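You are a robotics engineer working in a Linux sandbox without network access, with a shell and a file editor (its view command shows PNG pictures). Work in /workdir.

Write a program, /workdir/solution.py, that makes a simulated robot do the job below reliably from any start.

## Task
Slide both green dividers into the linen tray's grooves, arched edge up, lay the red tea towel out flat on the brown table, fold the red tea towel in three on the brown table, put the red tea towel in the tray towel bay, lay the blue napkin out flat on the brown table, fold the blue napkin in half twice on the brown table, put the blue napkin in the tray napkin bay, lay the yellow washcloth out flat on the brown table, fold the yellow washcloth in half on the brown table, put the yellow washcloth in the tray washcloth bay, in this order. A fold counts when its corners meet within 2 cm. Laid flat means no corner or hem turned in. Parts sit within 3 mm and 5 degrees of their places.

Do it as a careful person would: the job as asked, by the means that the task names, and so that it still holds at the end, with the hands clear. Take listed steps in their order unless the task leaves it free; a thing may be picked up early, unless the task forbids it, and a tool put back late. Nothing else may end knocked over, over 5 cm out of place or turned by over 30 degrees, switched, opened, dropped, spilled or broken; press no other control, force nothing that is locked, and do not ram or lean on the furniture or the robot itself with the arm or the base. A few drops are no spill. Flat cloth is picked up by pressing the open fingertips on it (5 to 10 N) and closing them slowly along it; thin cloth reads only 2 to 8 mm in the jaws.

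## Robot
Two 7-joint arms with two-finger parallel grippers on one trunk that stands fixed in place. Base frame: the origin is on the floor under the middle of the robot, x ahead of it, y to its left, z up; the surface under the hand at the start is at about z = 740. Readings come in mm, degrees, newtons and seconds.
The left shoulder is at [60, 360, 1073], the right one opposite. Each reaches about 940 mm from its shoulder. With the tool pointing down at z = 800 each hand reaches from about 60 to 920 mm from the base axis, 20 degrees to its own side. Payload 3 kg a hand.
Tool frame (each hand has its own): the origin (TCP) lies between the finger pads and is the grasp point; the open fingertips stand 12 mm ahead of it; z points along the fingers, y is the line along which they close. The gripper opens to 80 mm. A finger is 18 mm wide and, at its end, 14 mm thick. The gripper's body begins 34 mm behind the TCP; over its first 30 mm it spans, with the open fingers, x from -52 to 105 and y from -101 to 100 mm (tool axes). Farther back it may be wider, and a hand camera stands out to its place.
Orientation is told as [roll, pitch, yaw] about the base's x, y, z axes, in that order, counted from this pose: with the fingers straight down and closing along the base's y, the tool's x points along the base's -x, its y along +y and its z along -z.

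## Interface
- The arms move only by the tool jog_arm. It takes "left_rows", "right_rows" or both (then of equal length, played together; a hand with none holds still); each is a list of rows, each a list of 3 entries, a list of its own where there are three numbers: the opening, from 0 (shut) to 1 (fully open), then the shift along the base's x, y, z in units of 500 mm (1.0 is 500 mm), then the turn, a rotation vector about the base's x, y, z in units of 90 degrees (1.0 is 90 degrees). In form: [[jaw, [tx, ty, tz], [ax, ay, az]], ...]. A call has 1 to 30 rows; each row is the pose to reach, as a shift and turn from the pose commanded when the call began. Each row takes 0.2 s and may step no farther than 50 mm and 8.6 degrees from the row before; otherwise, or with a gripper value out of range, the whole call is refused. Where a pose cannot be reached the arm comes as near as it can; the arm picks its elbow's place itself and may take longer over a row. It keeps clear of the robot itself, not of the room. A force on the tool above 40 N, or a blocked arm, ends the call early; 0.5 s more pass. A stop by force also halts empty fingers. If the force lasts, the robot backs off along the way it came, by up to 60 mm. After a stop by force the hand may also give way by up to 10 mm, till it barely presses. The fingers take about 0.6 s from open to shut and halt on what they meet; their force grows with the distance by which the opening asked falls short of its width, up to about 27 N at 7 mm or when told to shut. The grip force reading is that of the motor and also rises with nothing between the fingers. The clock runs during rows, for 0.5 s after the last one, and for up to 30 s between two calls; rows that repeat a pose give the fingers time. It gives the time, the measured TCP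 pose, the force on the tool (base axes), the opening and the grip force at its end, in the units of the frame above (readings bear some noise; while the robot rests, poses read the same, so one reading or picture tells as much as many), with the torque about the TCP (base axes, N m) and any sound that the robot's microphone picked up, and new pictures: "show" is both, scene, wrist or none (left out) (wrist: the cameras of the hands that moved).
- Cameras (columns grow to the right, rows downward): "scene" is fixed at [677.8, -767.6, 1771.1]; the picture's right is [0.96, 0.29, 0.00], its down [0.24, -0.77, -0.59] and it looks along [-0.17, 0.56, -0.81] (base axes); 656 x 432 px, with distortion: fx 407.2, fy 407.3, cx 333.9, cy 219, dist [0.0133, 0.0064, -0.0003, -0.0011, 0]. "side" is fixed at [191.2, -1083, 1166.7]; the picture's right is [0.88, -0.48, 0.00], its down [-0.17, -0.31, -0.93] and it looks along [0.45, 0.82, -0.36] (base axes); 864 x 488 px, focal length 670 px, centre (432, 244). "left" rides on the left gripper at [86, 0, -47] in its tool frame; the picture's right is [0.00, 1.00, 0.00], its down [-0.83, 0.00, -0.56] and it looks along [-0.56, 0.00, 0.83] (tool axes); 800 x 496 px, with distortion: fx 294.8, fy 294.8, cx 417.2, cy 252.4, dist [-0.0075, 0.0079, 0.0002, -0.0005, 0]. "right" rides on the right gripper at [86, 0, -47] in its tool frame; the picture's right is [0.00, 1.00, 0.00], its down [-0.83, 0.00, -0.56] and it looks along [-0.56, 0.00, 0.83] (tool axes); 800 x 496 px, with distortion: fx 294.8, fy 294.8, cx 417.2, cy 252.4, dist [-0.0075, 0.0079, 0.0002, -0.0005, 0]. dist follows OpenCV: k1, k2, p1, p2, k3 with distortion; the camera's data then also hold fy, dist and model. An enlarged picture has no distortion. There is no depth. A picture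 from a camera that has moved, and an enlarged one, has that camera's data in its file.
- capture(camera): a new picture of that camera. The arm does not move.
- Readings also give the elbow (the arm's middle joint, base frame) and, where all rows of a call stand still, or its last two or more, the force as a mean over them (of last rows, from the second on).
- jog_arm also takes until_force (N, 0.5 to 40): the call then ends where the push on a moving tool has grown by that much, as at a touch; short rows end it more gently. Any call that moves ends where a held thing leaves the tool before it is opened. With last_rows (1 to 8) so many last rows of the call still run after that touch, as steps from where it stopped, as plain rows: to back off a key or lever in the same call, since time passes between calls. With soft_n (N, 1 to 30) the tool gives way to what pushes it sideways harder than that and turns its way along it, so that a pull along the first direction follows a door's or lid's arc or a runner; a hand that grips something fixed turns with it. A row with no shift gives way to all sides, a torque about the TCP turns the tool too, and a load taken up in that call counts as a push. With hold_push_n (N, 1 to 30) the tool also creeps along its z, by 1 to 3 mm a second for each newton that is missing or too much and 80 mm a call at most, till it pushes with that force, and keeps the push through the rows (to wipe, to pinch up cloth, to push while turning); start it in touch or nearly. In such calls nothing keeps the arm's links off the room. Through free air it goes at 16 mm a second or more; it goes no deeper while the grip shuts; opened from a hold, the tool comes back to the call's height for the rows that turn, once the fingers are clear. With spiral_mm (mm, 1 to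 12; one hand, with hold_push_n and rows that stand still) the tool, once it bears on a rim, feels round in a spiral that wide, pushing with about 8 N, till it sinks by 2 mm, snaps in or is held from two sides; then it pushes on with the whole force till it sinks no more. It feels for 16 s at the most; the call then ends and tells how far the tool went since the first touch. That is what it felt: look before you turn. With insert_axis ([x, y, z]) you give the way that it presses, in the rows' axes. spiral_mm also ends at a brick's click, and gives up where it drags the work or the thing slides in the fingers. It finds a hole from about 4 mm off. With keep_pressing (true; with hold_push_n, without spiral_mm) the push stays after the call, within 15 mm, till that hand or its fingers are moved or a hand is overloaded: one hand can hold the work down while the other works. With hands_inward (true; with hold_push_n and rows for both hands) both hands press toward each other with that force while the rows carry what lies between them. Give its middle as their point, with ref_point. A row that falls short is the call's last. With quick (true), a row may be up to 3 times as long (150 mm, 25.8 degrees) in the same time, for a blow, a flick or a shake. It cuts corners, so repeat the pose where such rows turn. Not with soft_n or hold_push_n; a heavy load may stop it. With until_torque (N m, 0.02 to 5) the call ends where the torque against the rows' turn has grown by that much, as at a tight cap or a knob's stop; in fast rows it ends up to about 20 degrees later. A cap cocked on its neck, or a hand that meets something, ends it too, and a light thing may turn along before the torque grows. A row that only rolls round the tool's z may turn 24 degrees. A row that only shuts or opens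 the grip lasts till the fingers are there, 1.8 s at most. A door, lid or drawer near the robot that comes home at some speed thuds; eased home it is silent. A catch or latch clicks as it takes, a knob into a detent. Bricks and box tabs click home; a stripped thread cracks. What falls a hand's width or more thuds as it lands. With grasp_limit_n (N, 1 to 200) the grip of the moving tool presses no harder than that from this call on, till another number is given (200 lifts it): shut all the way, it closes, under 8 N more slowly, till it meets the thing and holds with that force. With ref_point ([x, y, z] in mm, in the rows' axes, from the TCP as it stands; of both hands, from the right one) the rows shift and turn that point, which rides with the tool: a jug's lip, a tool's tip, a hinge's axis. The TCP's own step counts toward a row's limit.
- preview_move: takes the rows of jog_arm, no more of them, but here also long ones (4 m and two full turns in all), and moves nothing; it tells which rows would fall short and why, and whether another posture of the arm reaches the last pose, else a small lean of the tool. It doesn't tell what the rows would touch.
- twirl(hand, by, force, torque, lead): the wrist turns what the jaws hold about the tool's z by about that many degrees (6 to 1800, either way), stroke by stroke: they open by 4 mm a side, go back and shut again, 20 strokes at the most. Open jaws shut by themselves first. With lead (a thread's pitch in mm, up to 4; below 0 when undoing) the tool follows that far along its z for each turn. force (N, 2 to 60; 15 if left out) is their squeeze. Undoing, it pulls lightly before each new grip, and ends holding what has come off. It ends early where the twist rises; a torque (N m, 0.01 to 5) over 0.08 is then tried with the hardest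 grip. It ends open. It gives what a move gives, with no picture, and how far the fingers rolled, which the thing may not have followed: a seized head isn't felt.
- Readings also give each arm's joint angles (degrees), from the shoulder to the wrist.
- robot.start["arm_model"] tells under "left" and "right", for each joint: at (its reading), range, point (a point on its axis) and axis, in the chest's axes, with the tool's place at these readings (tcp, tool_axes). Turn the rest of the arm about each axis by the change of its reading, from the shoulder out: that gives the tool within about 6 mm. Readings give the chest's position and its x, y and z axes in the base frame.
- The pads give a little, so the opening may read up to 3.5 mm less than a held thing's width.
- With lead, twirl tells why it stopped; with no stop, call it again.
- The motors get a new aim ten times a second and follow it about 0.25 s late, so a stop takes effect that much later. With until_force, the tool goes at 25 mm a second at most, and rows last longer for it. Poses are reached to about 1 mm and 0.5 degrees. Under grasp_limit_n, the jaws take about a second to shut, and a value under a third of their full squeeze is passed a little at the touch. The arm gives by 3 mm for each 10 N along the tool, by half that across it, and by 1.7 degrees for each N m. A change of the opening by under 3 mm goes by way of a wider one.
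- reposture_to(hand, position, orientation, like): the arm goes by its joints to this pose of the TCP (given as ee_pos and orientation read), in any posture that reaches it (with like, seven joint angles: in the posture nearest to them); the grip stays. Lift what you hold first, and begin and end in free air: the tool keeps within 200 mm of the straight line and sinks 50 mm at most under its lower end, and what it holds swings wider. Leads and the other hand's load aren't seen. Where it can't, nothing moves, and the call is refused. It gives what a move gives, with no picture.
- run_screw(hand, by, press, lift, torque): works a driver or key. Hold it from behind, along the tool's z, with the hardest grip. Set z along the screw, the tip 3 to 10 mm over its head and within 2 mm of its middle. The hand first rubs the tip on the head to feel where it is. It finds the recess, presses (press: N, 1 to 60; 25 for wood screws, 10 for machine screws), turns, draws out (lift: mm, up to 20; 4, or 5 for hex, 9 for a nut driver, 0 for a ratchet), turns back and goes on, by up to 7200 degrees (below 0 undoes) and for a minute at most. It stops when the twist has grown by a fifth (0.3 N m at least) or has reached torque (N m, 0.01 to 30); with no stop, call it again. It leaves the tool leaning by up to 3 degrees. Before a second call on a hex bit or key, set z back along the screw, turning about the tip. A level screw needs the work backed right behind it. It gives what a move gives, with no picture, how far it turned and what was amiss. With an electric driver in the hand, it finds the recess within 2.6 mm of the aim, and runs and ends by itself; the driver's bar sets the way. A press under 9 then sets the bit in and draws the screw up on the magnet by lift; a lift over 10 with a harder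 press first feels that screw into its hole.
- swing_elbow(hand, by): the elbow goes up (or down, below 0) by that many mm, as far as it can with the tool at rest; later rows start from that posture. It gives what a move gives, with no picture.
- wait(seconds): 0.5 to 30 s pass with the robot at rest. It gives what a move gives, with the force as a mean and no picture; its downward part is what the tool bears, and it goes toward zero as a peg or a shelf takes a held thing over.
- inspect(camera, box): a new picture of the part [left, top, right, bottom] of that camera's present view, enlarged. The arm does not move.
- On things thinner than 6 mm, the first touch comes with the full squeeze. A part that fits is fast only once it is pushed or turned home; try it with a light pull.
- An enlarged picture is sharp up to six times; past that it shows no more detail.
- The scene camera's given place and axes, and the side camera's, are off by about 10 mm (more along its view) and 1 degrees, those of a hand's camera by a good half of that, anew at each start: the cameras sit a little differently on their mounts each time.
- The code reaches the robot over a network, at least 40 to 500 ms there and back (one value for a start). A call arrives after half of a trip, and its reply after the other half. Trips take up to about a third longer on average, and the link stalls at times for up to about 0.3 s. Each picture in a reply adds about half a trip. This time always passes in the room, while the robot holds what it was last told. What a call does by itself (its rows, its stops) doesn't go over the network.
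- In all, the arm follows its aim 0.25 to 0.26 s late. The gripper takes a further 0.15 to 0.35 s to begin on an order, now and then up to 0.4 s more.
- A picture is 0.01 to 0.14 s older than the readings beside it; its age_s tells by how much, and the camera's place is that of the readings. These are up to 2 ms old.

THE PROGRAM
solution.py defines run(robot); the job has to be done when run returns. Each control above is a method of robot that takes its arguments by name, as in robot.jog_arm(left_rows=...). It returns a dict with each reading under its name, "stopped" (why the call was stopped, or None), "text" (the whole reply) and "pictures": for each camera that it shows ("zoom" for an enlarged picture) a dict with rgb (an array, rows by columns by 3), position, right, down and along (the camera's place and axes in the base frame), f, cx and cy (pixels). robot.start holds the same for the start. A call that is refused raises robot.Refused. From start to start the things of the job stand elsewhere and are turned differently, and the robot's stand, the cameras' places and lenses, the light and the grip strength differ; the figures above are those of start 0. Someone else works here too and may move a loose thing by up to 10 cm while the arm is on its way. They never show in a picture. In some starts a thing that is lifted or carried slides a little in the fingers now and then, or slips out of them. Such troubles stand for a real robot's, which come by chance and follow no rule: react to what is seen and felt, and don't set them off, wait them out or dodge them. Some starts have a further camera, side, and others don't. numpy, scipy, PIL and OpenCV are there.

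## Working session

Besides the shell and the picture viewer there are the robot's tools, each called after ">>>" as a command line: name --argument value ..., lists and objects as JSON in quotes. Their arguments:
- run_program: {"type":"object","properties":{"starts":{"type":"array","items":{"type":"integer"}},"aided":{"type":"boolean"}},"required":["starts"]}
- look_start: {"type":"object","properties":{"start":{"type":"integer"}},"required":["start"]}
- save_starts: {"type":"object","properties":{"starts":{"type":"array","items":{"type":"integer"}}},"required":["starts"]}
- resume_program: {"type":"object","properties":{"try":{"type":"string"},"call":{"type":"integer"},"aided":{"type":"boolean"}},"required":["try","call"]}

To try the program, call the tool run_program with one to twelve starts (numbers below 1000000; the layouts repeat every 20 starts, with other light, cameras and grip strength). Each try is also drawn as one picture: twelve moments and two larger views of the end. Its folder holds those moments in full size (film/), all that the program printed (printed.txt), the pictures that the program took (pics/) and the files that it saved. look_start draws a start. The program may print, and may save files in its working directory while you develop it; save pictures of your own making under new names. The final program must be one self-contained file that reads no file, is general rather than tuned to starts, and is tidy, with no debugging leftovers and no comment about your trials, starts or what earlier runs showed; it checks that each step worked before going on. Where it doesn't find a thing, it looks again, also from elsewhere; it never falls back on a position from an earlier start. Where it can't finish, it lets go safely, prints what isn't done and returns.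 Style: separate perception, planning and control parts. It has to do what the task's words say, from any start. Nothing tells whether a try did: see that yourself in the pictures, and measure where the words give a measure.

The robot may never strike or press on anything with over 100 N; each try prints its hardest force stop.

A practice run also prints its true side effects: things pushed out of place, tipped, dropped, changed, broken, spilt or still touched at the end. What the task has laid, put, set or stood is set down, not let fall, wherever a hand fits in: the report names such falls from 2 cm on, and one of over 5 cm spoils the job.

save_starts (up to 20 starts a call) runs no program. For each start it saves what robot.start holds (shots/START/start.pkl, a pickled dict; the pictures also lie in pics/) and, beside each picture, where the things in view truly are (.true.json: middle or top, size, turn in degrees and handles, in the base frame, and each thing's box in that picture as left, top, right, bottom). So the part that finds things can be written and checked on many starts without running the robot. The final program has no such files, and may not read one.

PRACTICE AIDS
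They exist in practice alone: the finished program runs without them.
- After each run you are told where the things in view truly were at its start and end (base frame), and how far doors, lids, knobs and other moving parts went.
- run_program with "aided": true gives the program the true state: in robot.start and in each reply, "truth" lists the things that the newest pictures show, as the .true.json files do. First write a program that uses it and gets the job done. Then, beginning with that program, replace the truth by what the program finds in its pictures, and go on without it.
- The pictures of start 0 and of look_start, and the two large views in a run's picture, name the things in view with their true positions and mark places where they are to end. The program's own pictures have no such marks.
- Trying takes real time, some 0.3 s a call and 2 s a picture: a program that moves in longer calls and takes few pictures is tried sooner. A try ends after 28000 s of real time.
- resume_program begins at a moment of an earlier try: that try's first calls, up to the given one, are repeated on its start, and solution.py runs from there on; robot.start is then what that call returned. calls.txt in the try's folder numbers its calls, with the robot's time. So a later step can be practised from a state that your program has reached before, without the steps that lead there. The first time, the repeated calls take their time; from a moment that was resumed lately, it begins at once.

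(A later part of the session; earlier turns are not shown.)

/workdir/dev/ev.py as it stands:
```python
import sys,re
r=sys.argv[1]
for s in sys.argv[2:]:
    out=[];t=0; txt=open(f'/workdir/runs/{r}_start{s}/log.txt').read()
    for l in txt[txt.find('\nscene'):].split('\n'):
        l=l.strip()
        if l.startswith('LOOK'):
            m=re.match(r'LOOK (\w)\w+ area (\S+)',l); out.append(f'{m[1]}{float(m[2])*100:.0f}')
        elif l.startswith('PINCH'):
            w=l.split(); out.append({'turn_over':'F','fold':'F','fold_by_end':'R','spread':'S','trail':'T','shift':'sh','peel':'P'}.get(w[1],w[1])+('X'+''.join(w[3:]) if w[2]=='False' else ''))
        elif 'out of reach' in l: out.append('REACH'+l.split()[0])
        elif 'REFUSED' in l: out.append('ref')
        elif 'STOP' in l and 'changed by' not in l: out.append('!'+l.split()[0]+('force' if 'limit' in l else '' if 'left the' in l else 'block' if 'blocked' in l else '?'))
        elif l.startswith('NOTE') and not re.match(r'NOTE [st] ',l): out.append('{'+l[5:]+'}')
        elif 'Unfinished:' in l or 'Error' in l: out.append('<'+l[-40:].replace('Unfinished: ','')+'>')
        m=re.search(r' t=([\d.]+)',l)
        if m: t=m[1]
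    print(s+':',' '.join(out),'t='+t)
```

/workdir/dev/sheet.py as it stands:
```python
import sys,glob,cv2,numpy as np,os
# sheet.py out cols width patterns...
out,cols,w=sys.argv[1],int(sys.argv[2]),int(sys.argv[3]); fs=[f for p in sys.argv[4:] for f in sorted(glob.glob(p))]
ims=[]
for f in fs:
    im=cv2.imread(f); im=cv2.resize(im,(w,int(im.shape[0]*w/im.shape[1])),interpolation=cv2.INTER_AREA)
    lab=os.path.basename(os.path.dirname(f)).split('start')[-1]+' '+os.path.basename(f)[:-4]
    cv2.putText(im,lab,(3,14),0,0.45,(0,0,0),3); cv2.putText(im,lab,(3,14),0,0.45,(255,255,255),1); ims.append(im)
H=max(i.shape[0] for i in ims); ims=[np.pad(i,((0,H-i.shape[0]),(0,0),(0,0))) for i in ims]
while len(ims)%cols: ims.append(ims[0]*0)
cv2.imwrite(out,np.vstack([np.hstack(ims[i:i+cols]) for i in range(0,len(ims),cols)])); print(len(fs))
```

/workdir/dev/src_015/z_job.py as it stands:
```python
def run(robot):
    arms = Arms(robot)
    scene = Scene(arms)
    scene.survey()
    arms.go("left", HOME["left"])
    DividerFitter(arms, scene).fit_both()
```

View /workdir/v/a.png

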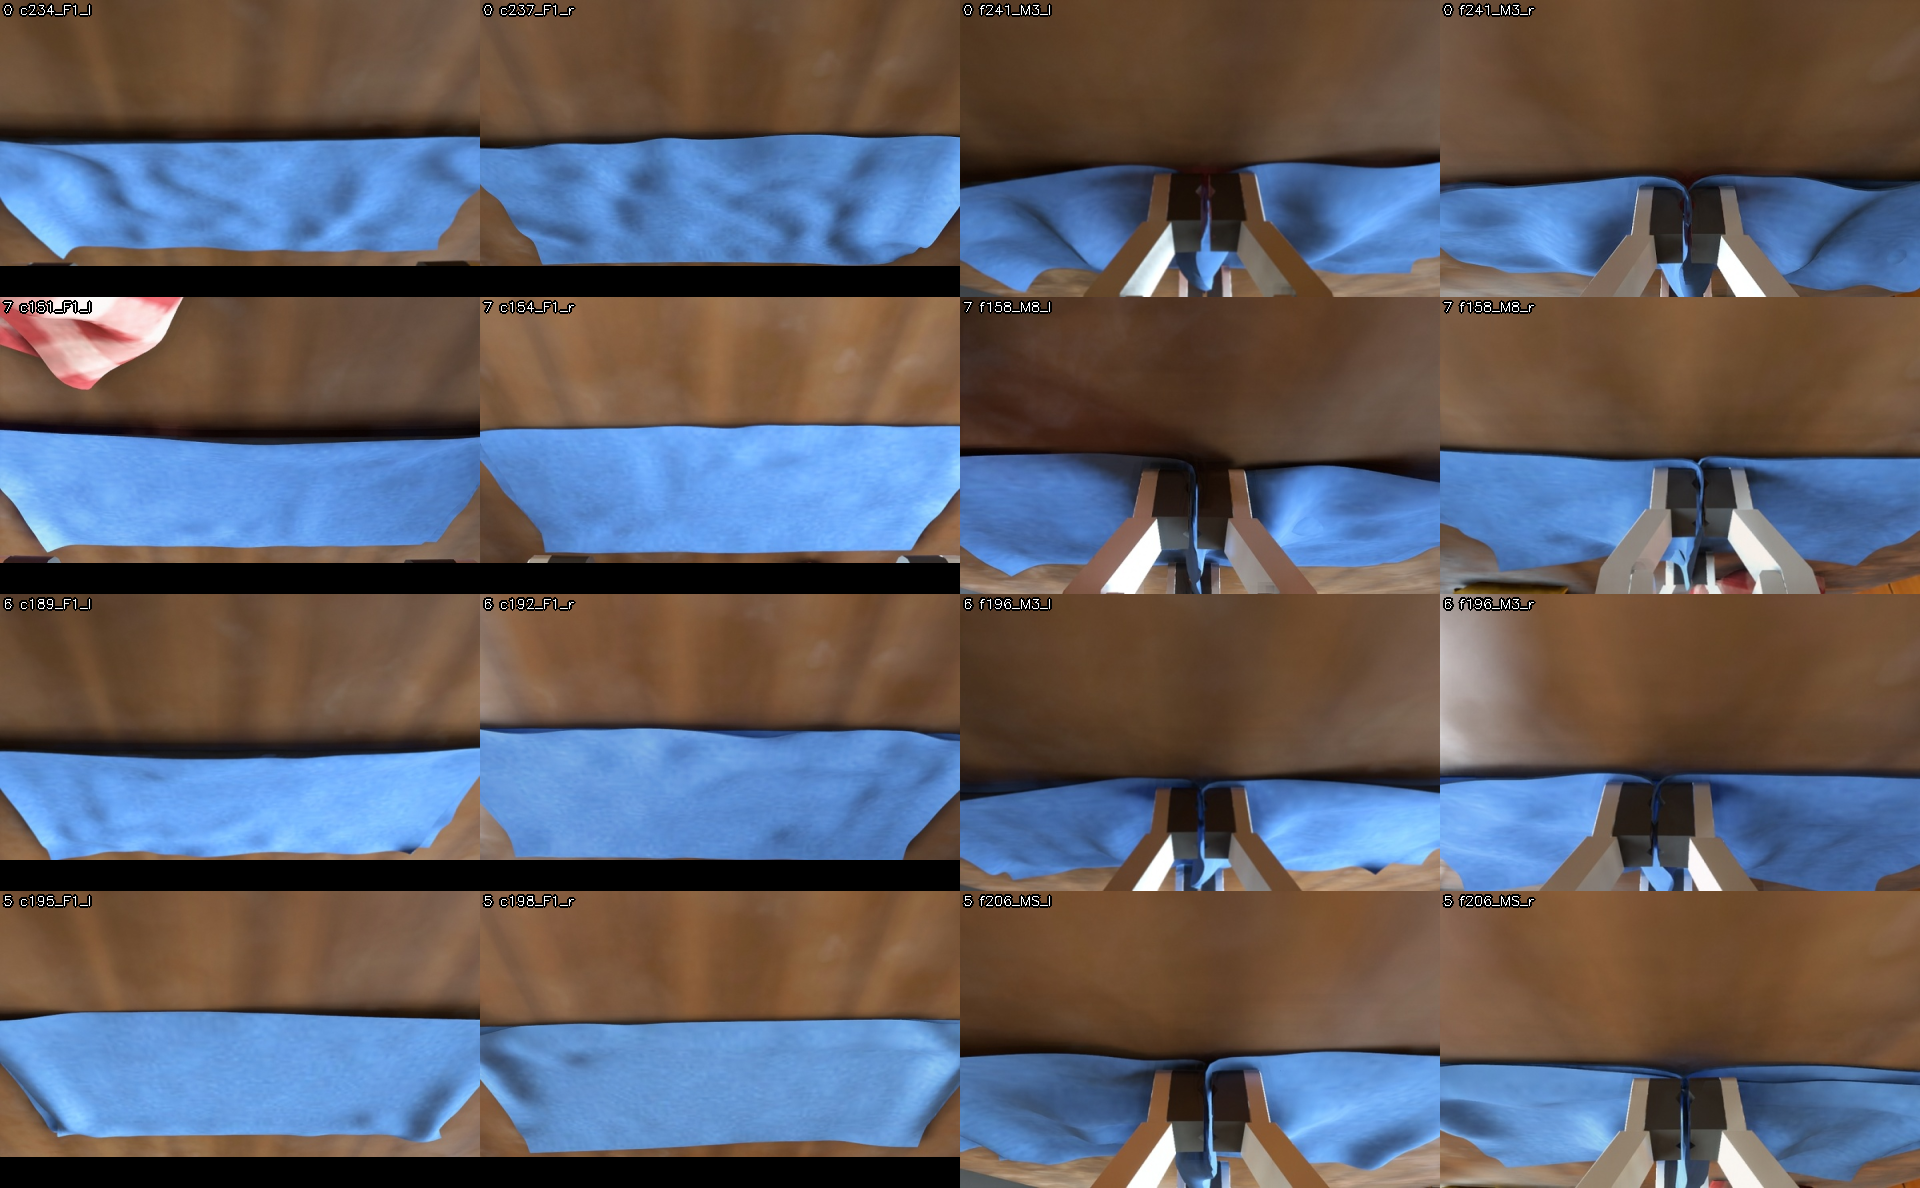

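```bash
cd /workdir; R=runs/017_start; python3 - <<'E'
import cv2,glob,numpy as np
fs=[f for s in (0,7,6,5,2,9,10) for f in sorted(glob.glob(f'runs/017_start{s}/f*_M[38S]_*.jpg'))]
ims=[]
for f in fs:
    im=cv2.imread(f)[170:330,190:410]; im=cv2.resize(im,(484,352),interpolation=cv2.INTER_CUBIC)
    im=np.clip((im/255.)**0.6*255,0,255).astype(np.uint8)
    cv2.putText(im,f[14:],(3,14),0,0.45,(255,255,255),1); ims.append(im)
while len(ims)%4: ims.append(ims[0]*0)
cv2.imwrite('v/a.png',np.vstack([np.hstack(ims[i:i+4]) for i in range(0,len(ims),4)]))
E
python3 dev/ev.py 017 2 9 10 11 | cut -c1-900
```

```text
2: b38 sh r20 T y40 sh r49 S r99 SX[2.7,0.1] r97 S r95 S r98 {FLAT} F {hang [2.4, 2.8]} {laid [2.4, 2.8]} r34 {260 140 255 138 c4 F1} stow {hang [3.4]} {down [3.4]} b18 T b41 ![212]force TX[0.0] b40 T b49 S b77 ref ![251]force ![252]force ![253]force S b98 {FLAT} F {hang [2.3, 2.3]} {laid [2.1, 2.3]} b52 {149 290 145 297 c5 F1} fold_m {MS [4.6, 1.6]} b49 {148 292 140 271 c12 MS} R {hang [2.6, 1.7]} {laid [2.6, 1.7]} b26 {156 152 150 127 c12 R} stow {hang [3.4]} {down [3.2]} t=877.4
9: b39 sh r20 sh y41 TX[0.0] y43 T y45 S y77 S y103 {FLAT} F {hang [4.1, 2.4]} ![147] y51 {267 111 283 138 c9 F1} ![159] F {hang [3.9, 3.8]} {laid [3.9, 4.0]} y72 {275 168 269 194 c18 F1} stow {hang [4.3]} {down [4.4]} b25 T b38 T b37 S b41 S b62 ref S b64 S b68 S <time> t=777.3
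10: b39 sh r20 sh y41 TX[0.0] y43 TX[0.0] y44 T y46 S ![127] y58 ref S y102 {FLAT} F {hang [4.4, 4.3]} {laid [4.4, 4.3]} y54 {272 133 275 132 c5 F1} stow {hang [10.3]} {down [10.3]} b18 T b50 ref ![208]force ![209]force ![210]force ![211] S b90 S b91 S b87 S b102 {FLAT} F {hang [2.3, 2.3]} {laid [2.3, 2.3]} b53 {149 293 149 300 c8 F1} fold_m {M3 [4.4, 10.1]} {hang [4.1, 9.9]} {laid [4.1, 10.0]} b30 {146 158 176 168 c23 M3} stow {hang [3.2]} {down [3.2]} t=835.3
11: r20 sh b39 ![83] sh y41 TX[0.0] y43 T y67 S y103 {FLAT} F {hang [4.6, 4.1]} {laid [4.6, 4.1]} y55 {273 135 274 132 c6 F1} ![151] stow {hang [8.4]} {down [8.3]} r20 T r40 ref S r55 S r100 S r100 {FLAT} F {hang [2.5, 2.5]} {laid [2.5, 2.5]} r34 {261 135 258 135 c4 F1} stow {hang [6.2, 4.0]} {down [6.2, 4.0]} b19 T b53 ![282]force ![283]force S b98 S <time> t=770.4
```

View /workdir/v/a.png

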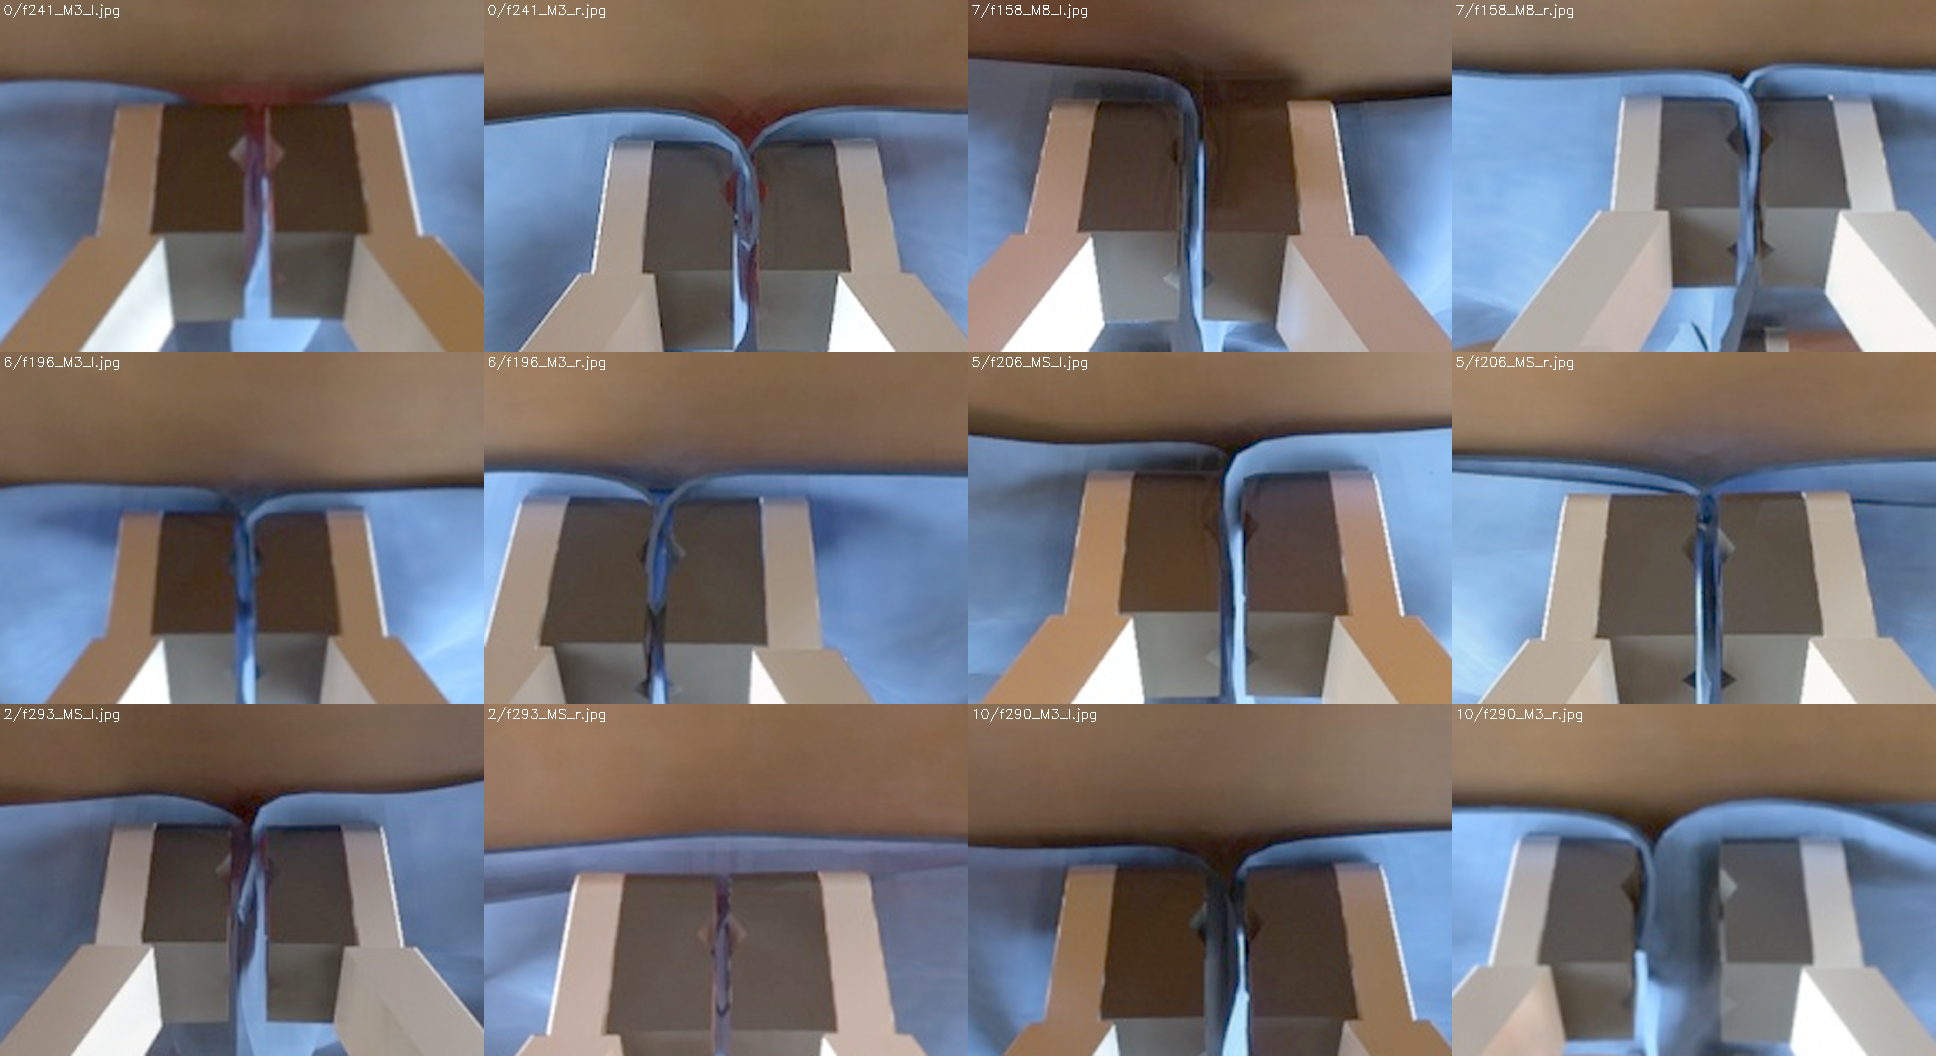

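```bash
cd /workdir; R=runs/017_start; python3 dev/sheet.py v/a.png 5 400 "${R}10/f*_M3_r*" "${R}10/f29*dra*" "${R}10/s29*" "${R}10/c3*" "${R}10/o30*" "${R}10/f3*lay*" "${R}10/s3*" "${R}10/b3*"; ls ${R}10
```

```text
15
b187yE46.jpg
b322b46.jpg
bay_blue.pkl
bay_yellow.pkl
c169_F1_l.jpg
c172_F1_r.jpg
c283_F1_l.jpg
c286_F1_r.jpg
c304_M3_l.jpg
c307_M3_r.jpg
calls.txt
f158_drahang_l.jpg
f158_drahang_r.jpg
f159_dralaid_l.jpg
f159_dralaid_r.jpg
f179_layhang_r.jpg
f181_laydown_r.jpg
f272_drahang_l.jpg
f272_drahang_r.jpg
f273_dralaid_l.jpg
f273_dralaid_r.jpg
f290_M3_l.jpg
f290_M3_r.jpg
f293_drahang_l.jpg
f293_drahang_r.jpg
f294_dralaid_l.jpg
f294_dralaid_r.jpg
f314_layhang_r.jpg
f316_laydown_r.jpg
film
film.png
log.txt
o070b.jpg
o080r.jpg
o090y.jpg
o099y.jpg
o108y.jpg
o119y.jpg
o135y.jpg
o151y.jpg
o166y.jpg
o191b.jpg
o202b.jpg
o222b.jpg
o236b.jpg
o250b.jpg
o265b.jpg
o280b.jpg
o301b.jpg
p070.pkl
p080.pkl
p090.pkl
p099.pkl
p108.pkl
p119.pkl
p135.pkl
p151.pkl
p166.pkl
p191.pkl
p202.pkl
p222.pkl
p236.pkl
p250.pkl
p265.pkl
p280.pkl
p301.pkl
pics
printed.txt
s157_drape_scene.jpg
s158_drape_side.jpg
s178_lay_in_scene.jpg
s179_lay_in_side.jpg
s271_drape_scene.jpg
s272_drape_side.jpg
s292_drape_scene.jpg
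s293_drape_side.jpg
s313_lay_in_scene.jpg
s314_lay_in_side.jpg
solution.py
```

View /workdir/v/a.png

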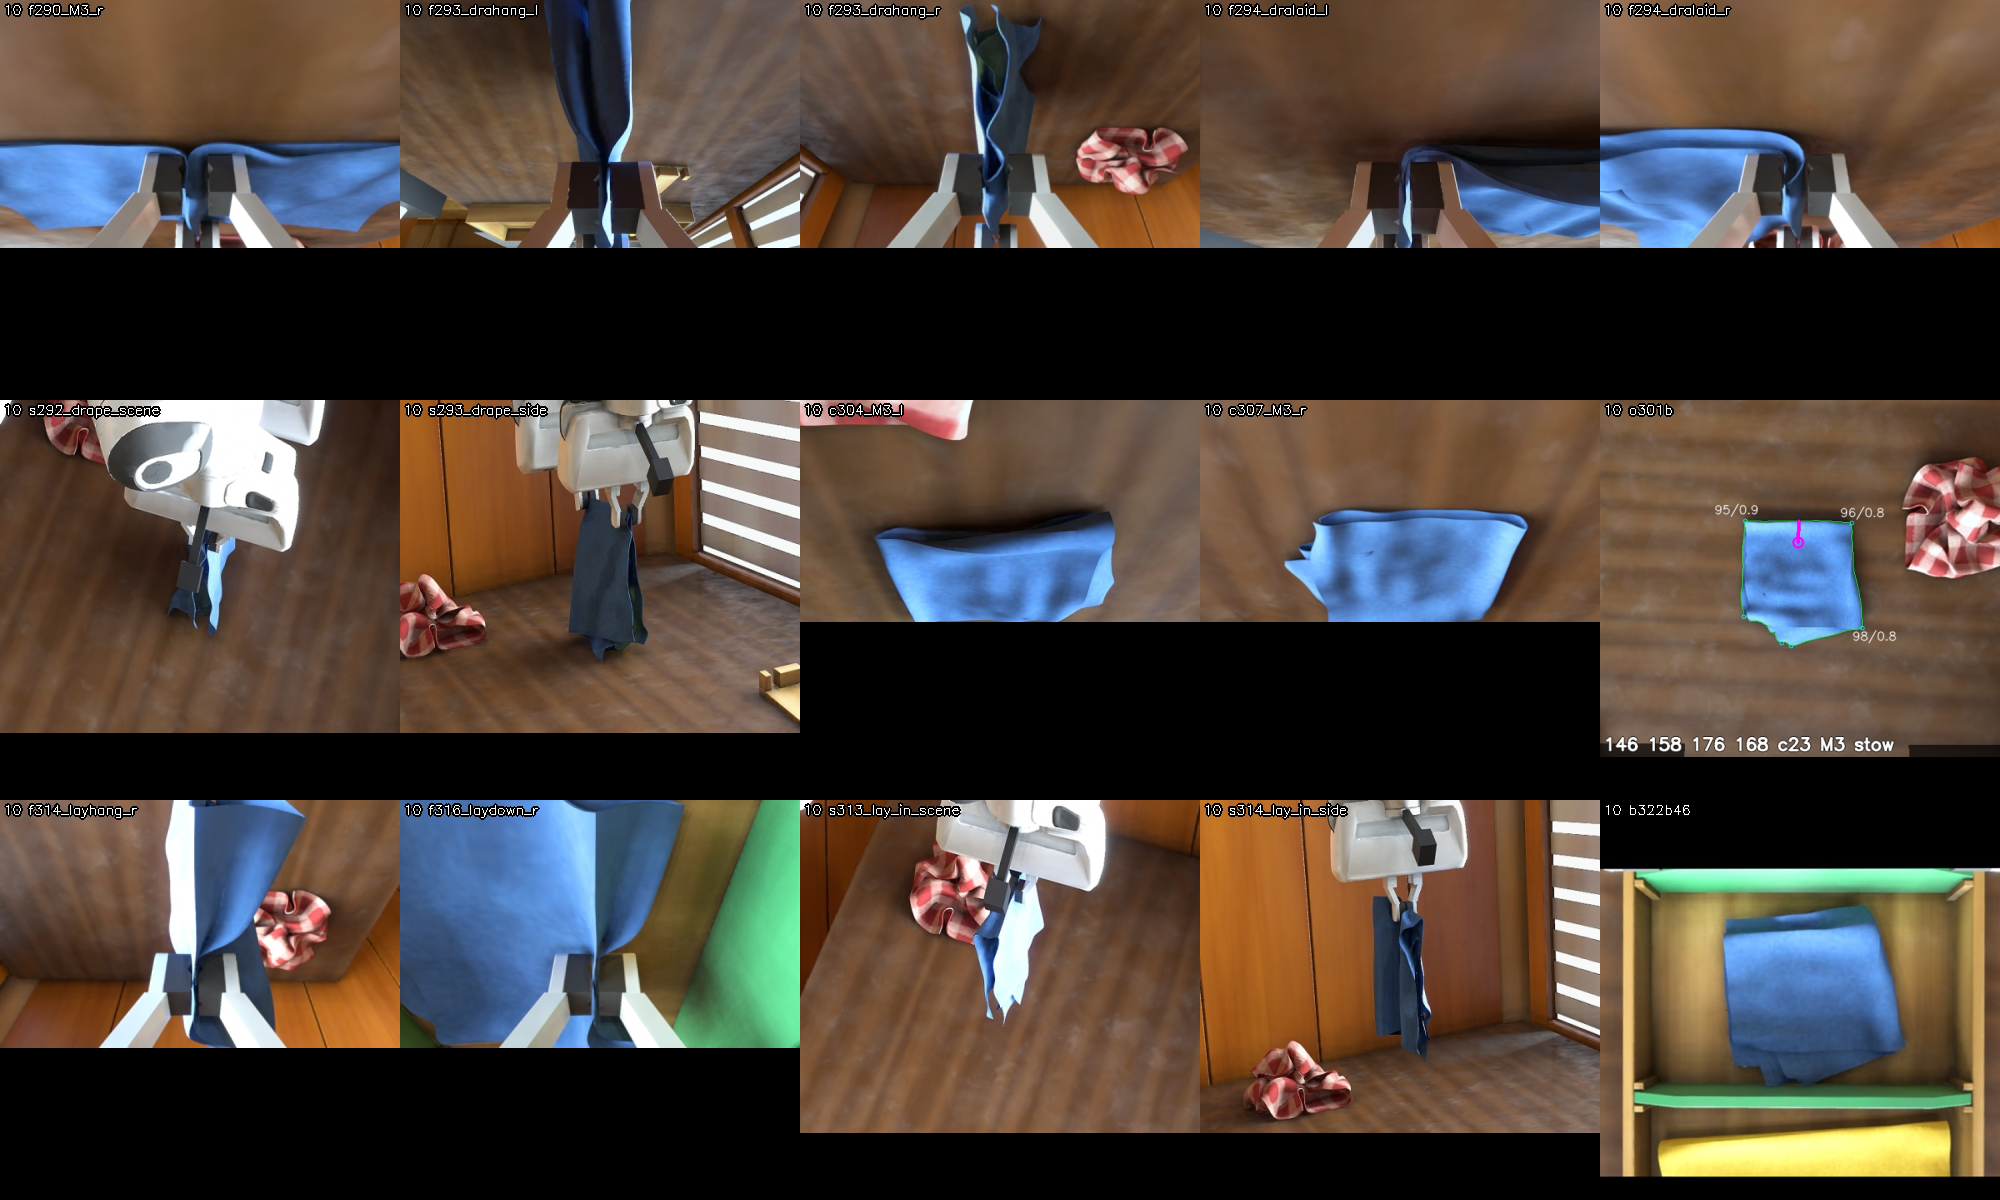

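```bash
cd /workdir; R=runs/017_start; python3 - <<'E'
import glob,subprocess,re
fs=[]
for s in (0,2,5,7,8):
    d=f'runs/017_start{s}/'
    b=sorted(glob.glob(d+'b[0-9][0-9][0-9]b*.jpg'))[0]; n=int(b.split('/')[-1][1:4])
    def last(p): return [f for f in sorted(glob.glob(d+p)) if int(f.split('/')[-1][1:4])<n][-1]
    fs+=[last('o*b.jpg'),last('c*_R_r.jpg'),last('s*lay_in_side.jpg') if glob.glob(d+'s*lay_in_side.jpg') else last('s*lay_in_scene.jpg'),last('f*layhang_r.jpg'),b]
subprocess.run(['python3','dev/sheet.py','v/a.png','5','400']+fs)
E
```

```text
25
```

View /workdir/v/a.png

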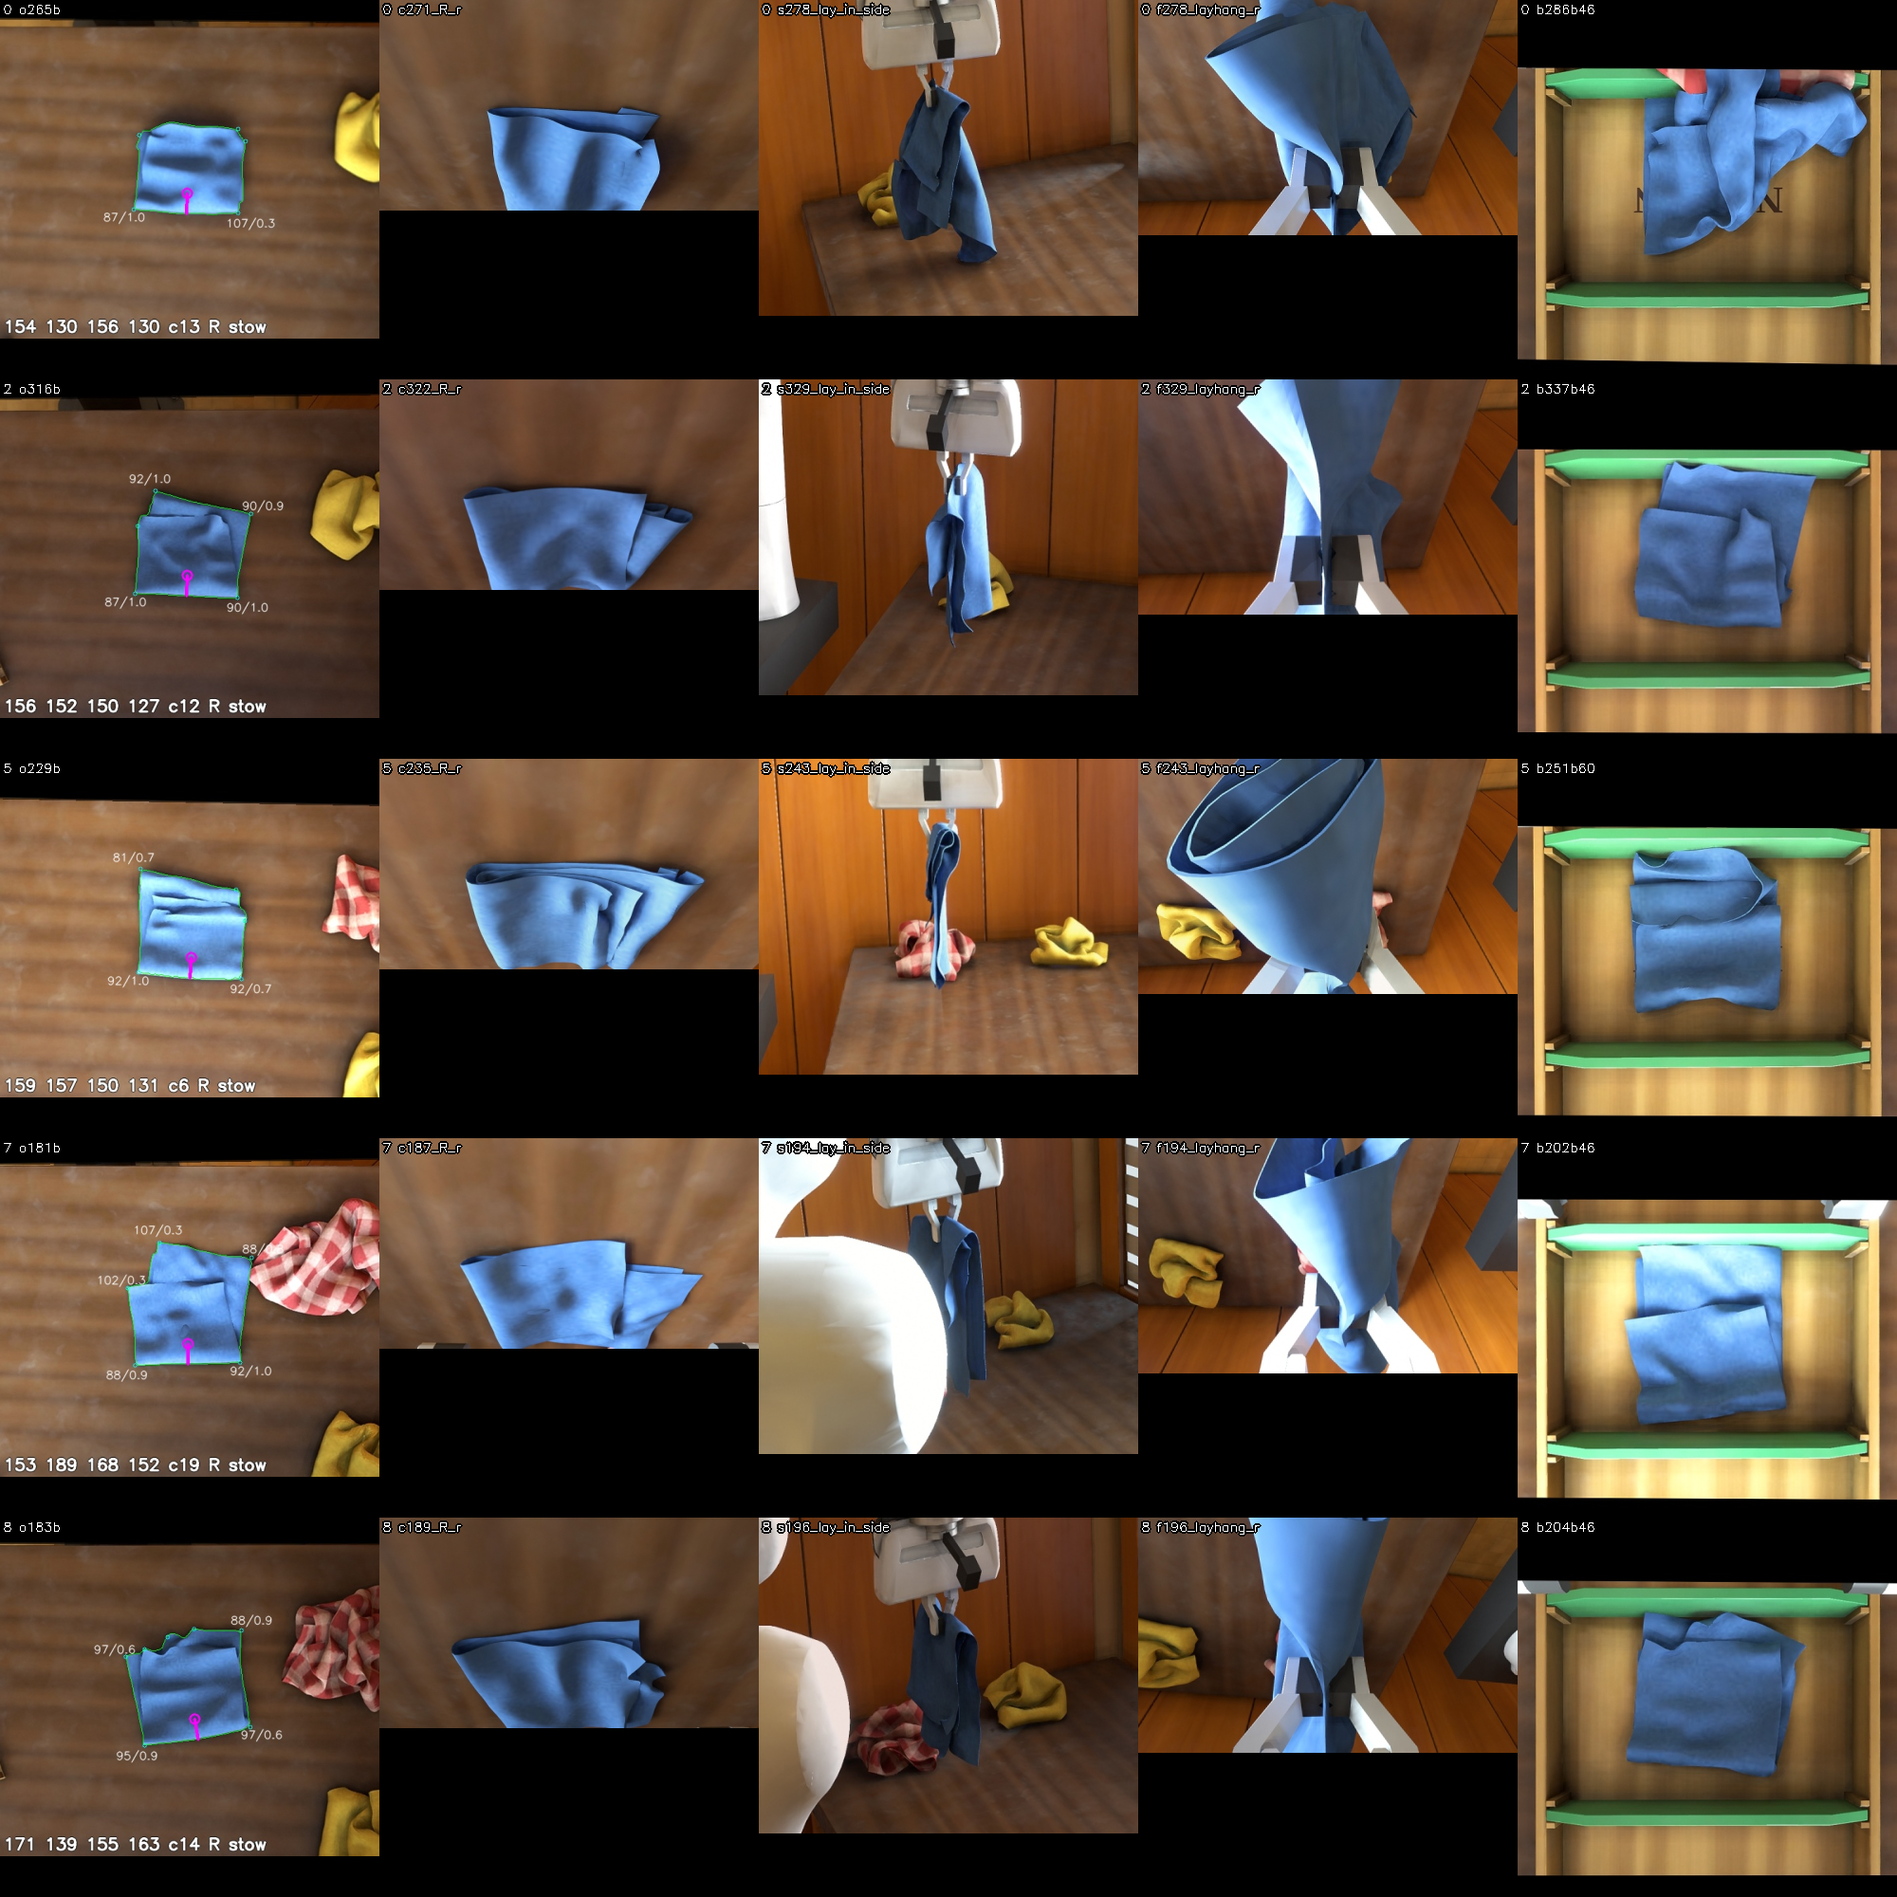

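```bash
cd /workdir; cat dev/x6.py | cut -c1-260; python3 dev/ev.py 015 0 1 2 3 4 5 6 7 8 9 10 11 | sed -E 's/.*\{FLAT\} (.*)/\1/' | cut -c1-700
```

```text
def NIPS(c,layers):
    return dict(A=Nip(28,40,.5,0,5),B=Nip(28,40,.5,0,12),C=Nip(28,40,.5,0,24),G=Nip(55,70,.5,0,9),S=Nip(17,35,0,0,8),D=Nip(0,35,0,0,7),E=Nip(0,35,0,0,20),
                F=Nip(0,35,0,layers*c.thick-0.3,7),H=Nip(16,50,.5,0,9))
def wide(arms,hands,tag):
    for h in hands:
        p=SPY[0].r.inspect(camera=h,box=[167,168,667,478])['pictures']['zoom']
        cv2.imwrite(f'f{SPY[0].n:03d}_{tag}_{h[0]}.jpg',cv2.resize(p['rgb'][:,:,::-1],(500,310),interpolation=cv2.INTER_AREA))
WAY=dict(n=(-1,0),f=(1,0),l=(0,1),r=(0,-1))
# per start: cloth, steps.  Tw? = trial at a side with a nip, F? = next fold, S? = stow
PLAN={0:[(TOWEL,'F F SD'),(WASHCLOTH,'F SF')],1:[(TOWEL,'F F SF'),(WASHCLOTH,'F SD')],2:[(TOWEL,'F F SB'),(WASHCLOTH,'F SB')],
      3:[(TOWEL,'F F TlA TrC TfD TlG TrS TfB SE')],4:[(TOWEL,'F F TlB TrG TfF TlC TrH TfH SH')],
      5:[(NAPKIN,'F FD SF'),(WASHCLOTH,'F TlB TrG SD')],6:[(NAPKIN,'F FF SD'),(WASHCLOTH,'F SF')],7:[(NAPKIN,'F FS SB'),(WASHCLOTH,'F SH')],8:[(NAPKIN,'F FE SE'),(WASHCLOTH,'F SD')],
      9:[(NAPKIN,'F TfA TlC TfG TrD FD TnD TnB SH')],10:[(NAPKIN,'F TfB TlS TfE TrF FH TnF TnG SD')],11:[(WASHCLOTH,'F TlA TrC TlD SD'),(NAPKIN,'F TfC TlG TfH FF TnH SF')]}
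def EXP(robot,key):
    arms,scene=quick_scene(robot); L=Linen(arms,scene); H=L.hands
    plan=PLAN[key]; L.waiting=[c for c,_ in plan]+[c for c in CLOTHS if c not in dict(plan)]; n={}
    ClothHands.DROP=16.*(key%2)
    def mark(what,hands):
        who=sys._getframe(1).f_code.co_name
        if who=='lay_in':
            if what!='down': far_snap(np.mean([arms.pose(h).at for h in hands],0)-(0,0,70),what,170)
            if what!='in': wide(arms,list(hands),what)
            log('NOTE',what,[arms.width(h) for h in hands])
        elif what=='laid' and who=='turn_over': wide(arms,list(hands),'turn'); log('NOTE t ',[arms.width(h) for h in hands],[arms.force(h) for h in hands])
    H.mark=mark
    lk=ClothHands.look
    def look(s,c):
        if arms.reading['t']>720: raise Unfinished('time')
        o=lk(s,c); LAST['cov']=coverage(o,c); return o
    ClothHands.look=look
    global is_flat
    fl=is_flat
    def is_flat(o,c):
        if fl(o,c): return True
        f=Frame(o); LAST['near']+=coverage(o,c)>0.88
        return LAST['near']>2 and abs(f.sides-(c.width,c.length)*2).max()<32 and f.cut.max()<22 and f.bulge<18
    def trial(cloth,o,side,name,layers):
        f=Frame(o,WAY[side]); p=middle_pinch(o,*f.tips[1:3]); g=plan_single(p,L.z); nip=NIPS(cloth,layers)[name]
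        if not (g and H.hover(g)): return log('NOTE noreach')
        if not H.pinch(cloth,g,nip,layers): return log('NOTE trial',cloth.colour,layers,side,name,'missed')
        (h,),at=g,p.at+p.inward*(nip.deeper-nip.drift*nip.opening); w=arms.width(h)
        way=lambda *pts:in_step(*(carried(g,at+r*p.inward,L.z+z) for r,z in pts))
        arms.move(way((3,22),(18,45),(35,60)),step=22,hold=1); wide(arms,[h],f'T{layers}{side}{name}'); log('NOTE trial',cloth.colour,layers,side,name,w,arms.width(h))
        arms.move(way((18,25),(0,layers*cloth.thick+5)),step=18); H.let_go(g,-30*p.inward,24)
    for cloth,steps in plan:
        try:
            LAST['near']=0
            o=L.flatten(cloth); log('NOTE FLAT'); folds=list(cloth.folds); layers=1
            for step in steps.split():
                for _ in range(3):
                    LAST['tag']=step
                    if step[0]=='T': trial(cloth,o,step[1],step[2],layers); ok=True
                    elif step[0]=='F': ok=L.fold(cloth,o,folds[0],NIPS(cloth,layers)[step[1]] if step[1:] else HEM_NIP)
                    else:
                        ok=L.stow(cloth,o,NIPS(cloth,layers)[step[1]])
                        if ok: break
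                    H.places[cloth]=o.centre; o=H.look(cloth); log('NOTE',LAST['text'])
                    if ok: break
                if step[0]=='F': layers=folds.pop(0).layers
            bay=scene.tray.bay(CLOTHS.index(cloth))
            v=arms.view_from('right',overhead('right',lifted(bay,750),330,180),0.72); truth(cloth,'bay')
            pickle.dump((v.__dict__,scene.tray.middle,scene.tray.angle),open(f'bay_{cloth.colour}.pkl','wb'))
            cv2.imwrite(f'b{SPY[0].n:03d}{cloth.colour[0]}{step}.jpg',Plan(v,bay,190,755).rgb[:,:,::-1])
        except Unfinished as e:
            log('Unfinished:',e); break
        L.waiting.remove(cloth)
        if arms.reading['t']>600: break
F y55 {270 136 263 142 c5 F} lay_in {hang [4.4]} {in [4.3]} {down [4.3]} t=659.0
F r63 {258 267 253 250 c4 F} F r32 {260 131 262 126 c4 F} lay_in {hang [4.7, 2.6]} {in [4.7, 2.6]} {down [4.6, 2.6]} y32 T y47 S y63 ![233] S ![235] y41 ref S y47 S y86 ![279] S ![281] <time> t=723.2
F r67 {259 275 251 279 c7 F} FX[2.5,0.0] r66 {260 280 250 270 c7 F} FX[2.6,0.2] r66 {261 285 250 261 c10 F} FX[2.6,0.0] r64 {262 289 249 251 c10 F} ![198] lay_in {hang [2.5, 2.2]} {in [2.5, 2.2]} {down [2.5, 2.2]} y32 T y50 ref ref T y52 ref SX[6.4,0.2] y52 T y75 S <time> t=730.0
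![134] F r67 {258 274 255 279 c4 F} F r33 {263 133 260 132 c4 F} trialX[0.0] {trial red 3 l A missed} r33 {263 133 260 130 c4 TlA} ![167] trial {trial red 3 r C 2.3 2.3} r33 {256 141 251 129 c6 TrC} trial {trial red 3 f D 3.8 3.5} r34 {255 147 252 131 c8 TfD} trial {trial red 3 l G 7.7 4.6} r29 {240 152 187 140 c15 TlG} trial {trial red 3 r S 8.4 2.7} r29 {270 147 177 151 c25 TrS} ![212] trial {trial red 3 f B 8.7 1.7} r31 {267 154 189 152 c23 TfB} ![225]force lay_in {hang [3.0, 2.5]} {in [3.0, 2.5]} {down [3.0, 2.5]} t=628.5
F r68 {260 274 254 279 c5 F} F r33 {265 131 260 131 c4 F} trialX[0.1] {trial red 3 l B missed} r33 {264 133 260 131 c4 TlB} ![168] trial {trial red 3 r G 5.0 4.9} r30 {230 130 241 138 c11 TrG} trial {trial red 3 f F 2.7 2.6} r31 {248 131 235 140 c13 TfF} ![191] trial {trial red 3 l C 1.8 1.7} r32 {253 137 251 134 c9 TlC} trial {trial red 3 r H 6.2 6.0} r33 {249 137 258 136 c8 TrH} trial {trial red 3 f H 8.8 8.8} r34 {252 141 251 147 c6 TfH} lay_in {hang [4.0, 4.2]} {in [4.0, 4.2]} {down [4.0, 4.2]} t=657.2
F y54 {264 136 266 137 c10 F} trial {trial yellow 2 l B 4.3 4.7} y52 {258 138 262 131 c4 TlB} ![260] trial {trial yellow 2 r G 9.1 8.3} y46 {219 137 242 134 c8 TrG} ![273] lay_in {hang [4.6]} {in [4.5]} {down [4.5]} t=721.9
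FX[4.0,2.2] <time> t=729.4
F y53 {261 136 271 131 c4 F} lay_in {hang [8.5]} {in [8.4]} {down [8.0]} t=630.4
F b51 {148 295 143 291 c6 F} ![183]force ![184]force ![185]force F b26 {146 153 148 149 c9 FE} lay_in b16 {144 64 157 134 c40 SE} lay_in b20 {124 160 136 106 c28 SE} b19 {124 153 133 106 c23 SE} y30 T y57 T y64 ref S ![258] y22 T y24 T <time> t=729.5
F b51 {141 297 147 296 c5 F} trial {trial blue 2 f A 1.6 1.6} b50 {141 292 150 288 c7 TfA} ![186] ![187] trial ![189] {trial blue 2 l C 1.7 1.0} b49 {145 295 143 281 c10 TlC} trial {trial blue 2 f G 2.6 2.6} b46 {146 260 148 268 c15 TfG} trial {trial blue 2 r D 2.4 1.9} b45 {132 255 152 275 c15 TrD} FX[0.2,1.8] b44 {137 248 150 266 c17 FD} F b25 {149 128 153 151 c14 FD} trial {trial blue 4 n D 3.1 3.1} b25 {144 136 160 150 c21 TnD} trial {trial blue 4 n B 3.7 3.3} b27 {153 151 144 153 c12 TnB} lay_in {hang [4.8]} {in [4.8]} {down [4.8]} t=736.9
F b52 {147 295 145 300 c4 F} trial {trial blue 2 f B 4.0 1.7} b52 {147 292 146 296 c5 TfB} trial {trial blue 2 l S 2.1 1.8} b50 {142 285 144 296 c4 TlS} trial {trial blue 2 f E 2.4 2.3} b49 {146 280 143 287 c9 TfE} trial {trial blue 2 r F 3.0 2.8} b47 {144 257 145 299 c16 TrF} F b25 {151 143 142 143 c4 FH} ![216] trial {trial blue 4 n F 2.0 2.0} b26 {149 143 147 152 c7 TnF} ![228] trial {trial blue 4 n G 4.7 4.7} b23 {147 121 150 131 c8 TnG} lay_in {hang [2.0]} {in [1.9]} {down [2.2]} t=650.7
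F b51 {145 301 146 286 c9 F} ![235] trial {trial blue 2 f C 7.1 2.1} b50 {147 295 144 278 c9 TfC} trial {trial blue 2 l G 6.8 2.9} b38 {85 304 136 251 c11 TlG} trial {trial blue 2 f H 3.3 3.2} b42 {122 293 137 255 c9 TfH} ![270] F ![272] b44 {130 292 139 251 c10 FF} F ![287]force b26 {146 157 150 142 c14 FF} trial {trial blue 4 n H 4.3 4.0} <time> t=721.9
```

```bash
cd /workdir; python3 dev/sheet.py v/a.png 5 400 "runs/015_start[34]/f*_T3*" "runs/015_start9/f*_T*" "runs/015_start1[01]/f*_T*"
```

```text
28
```

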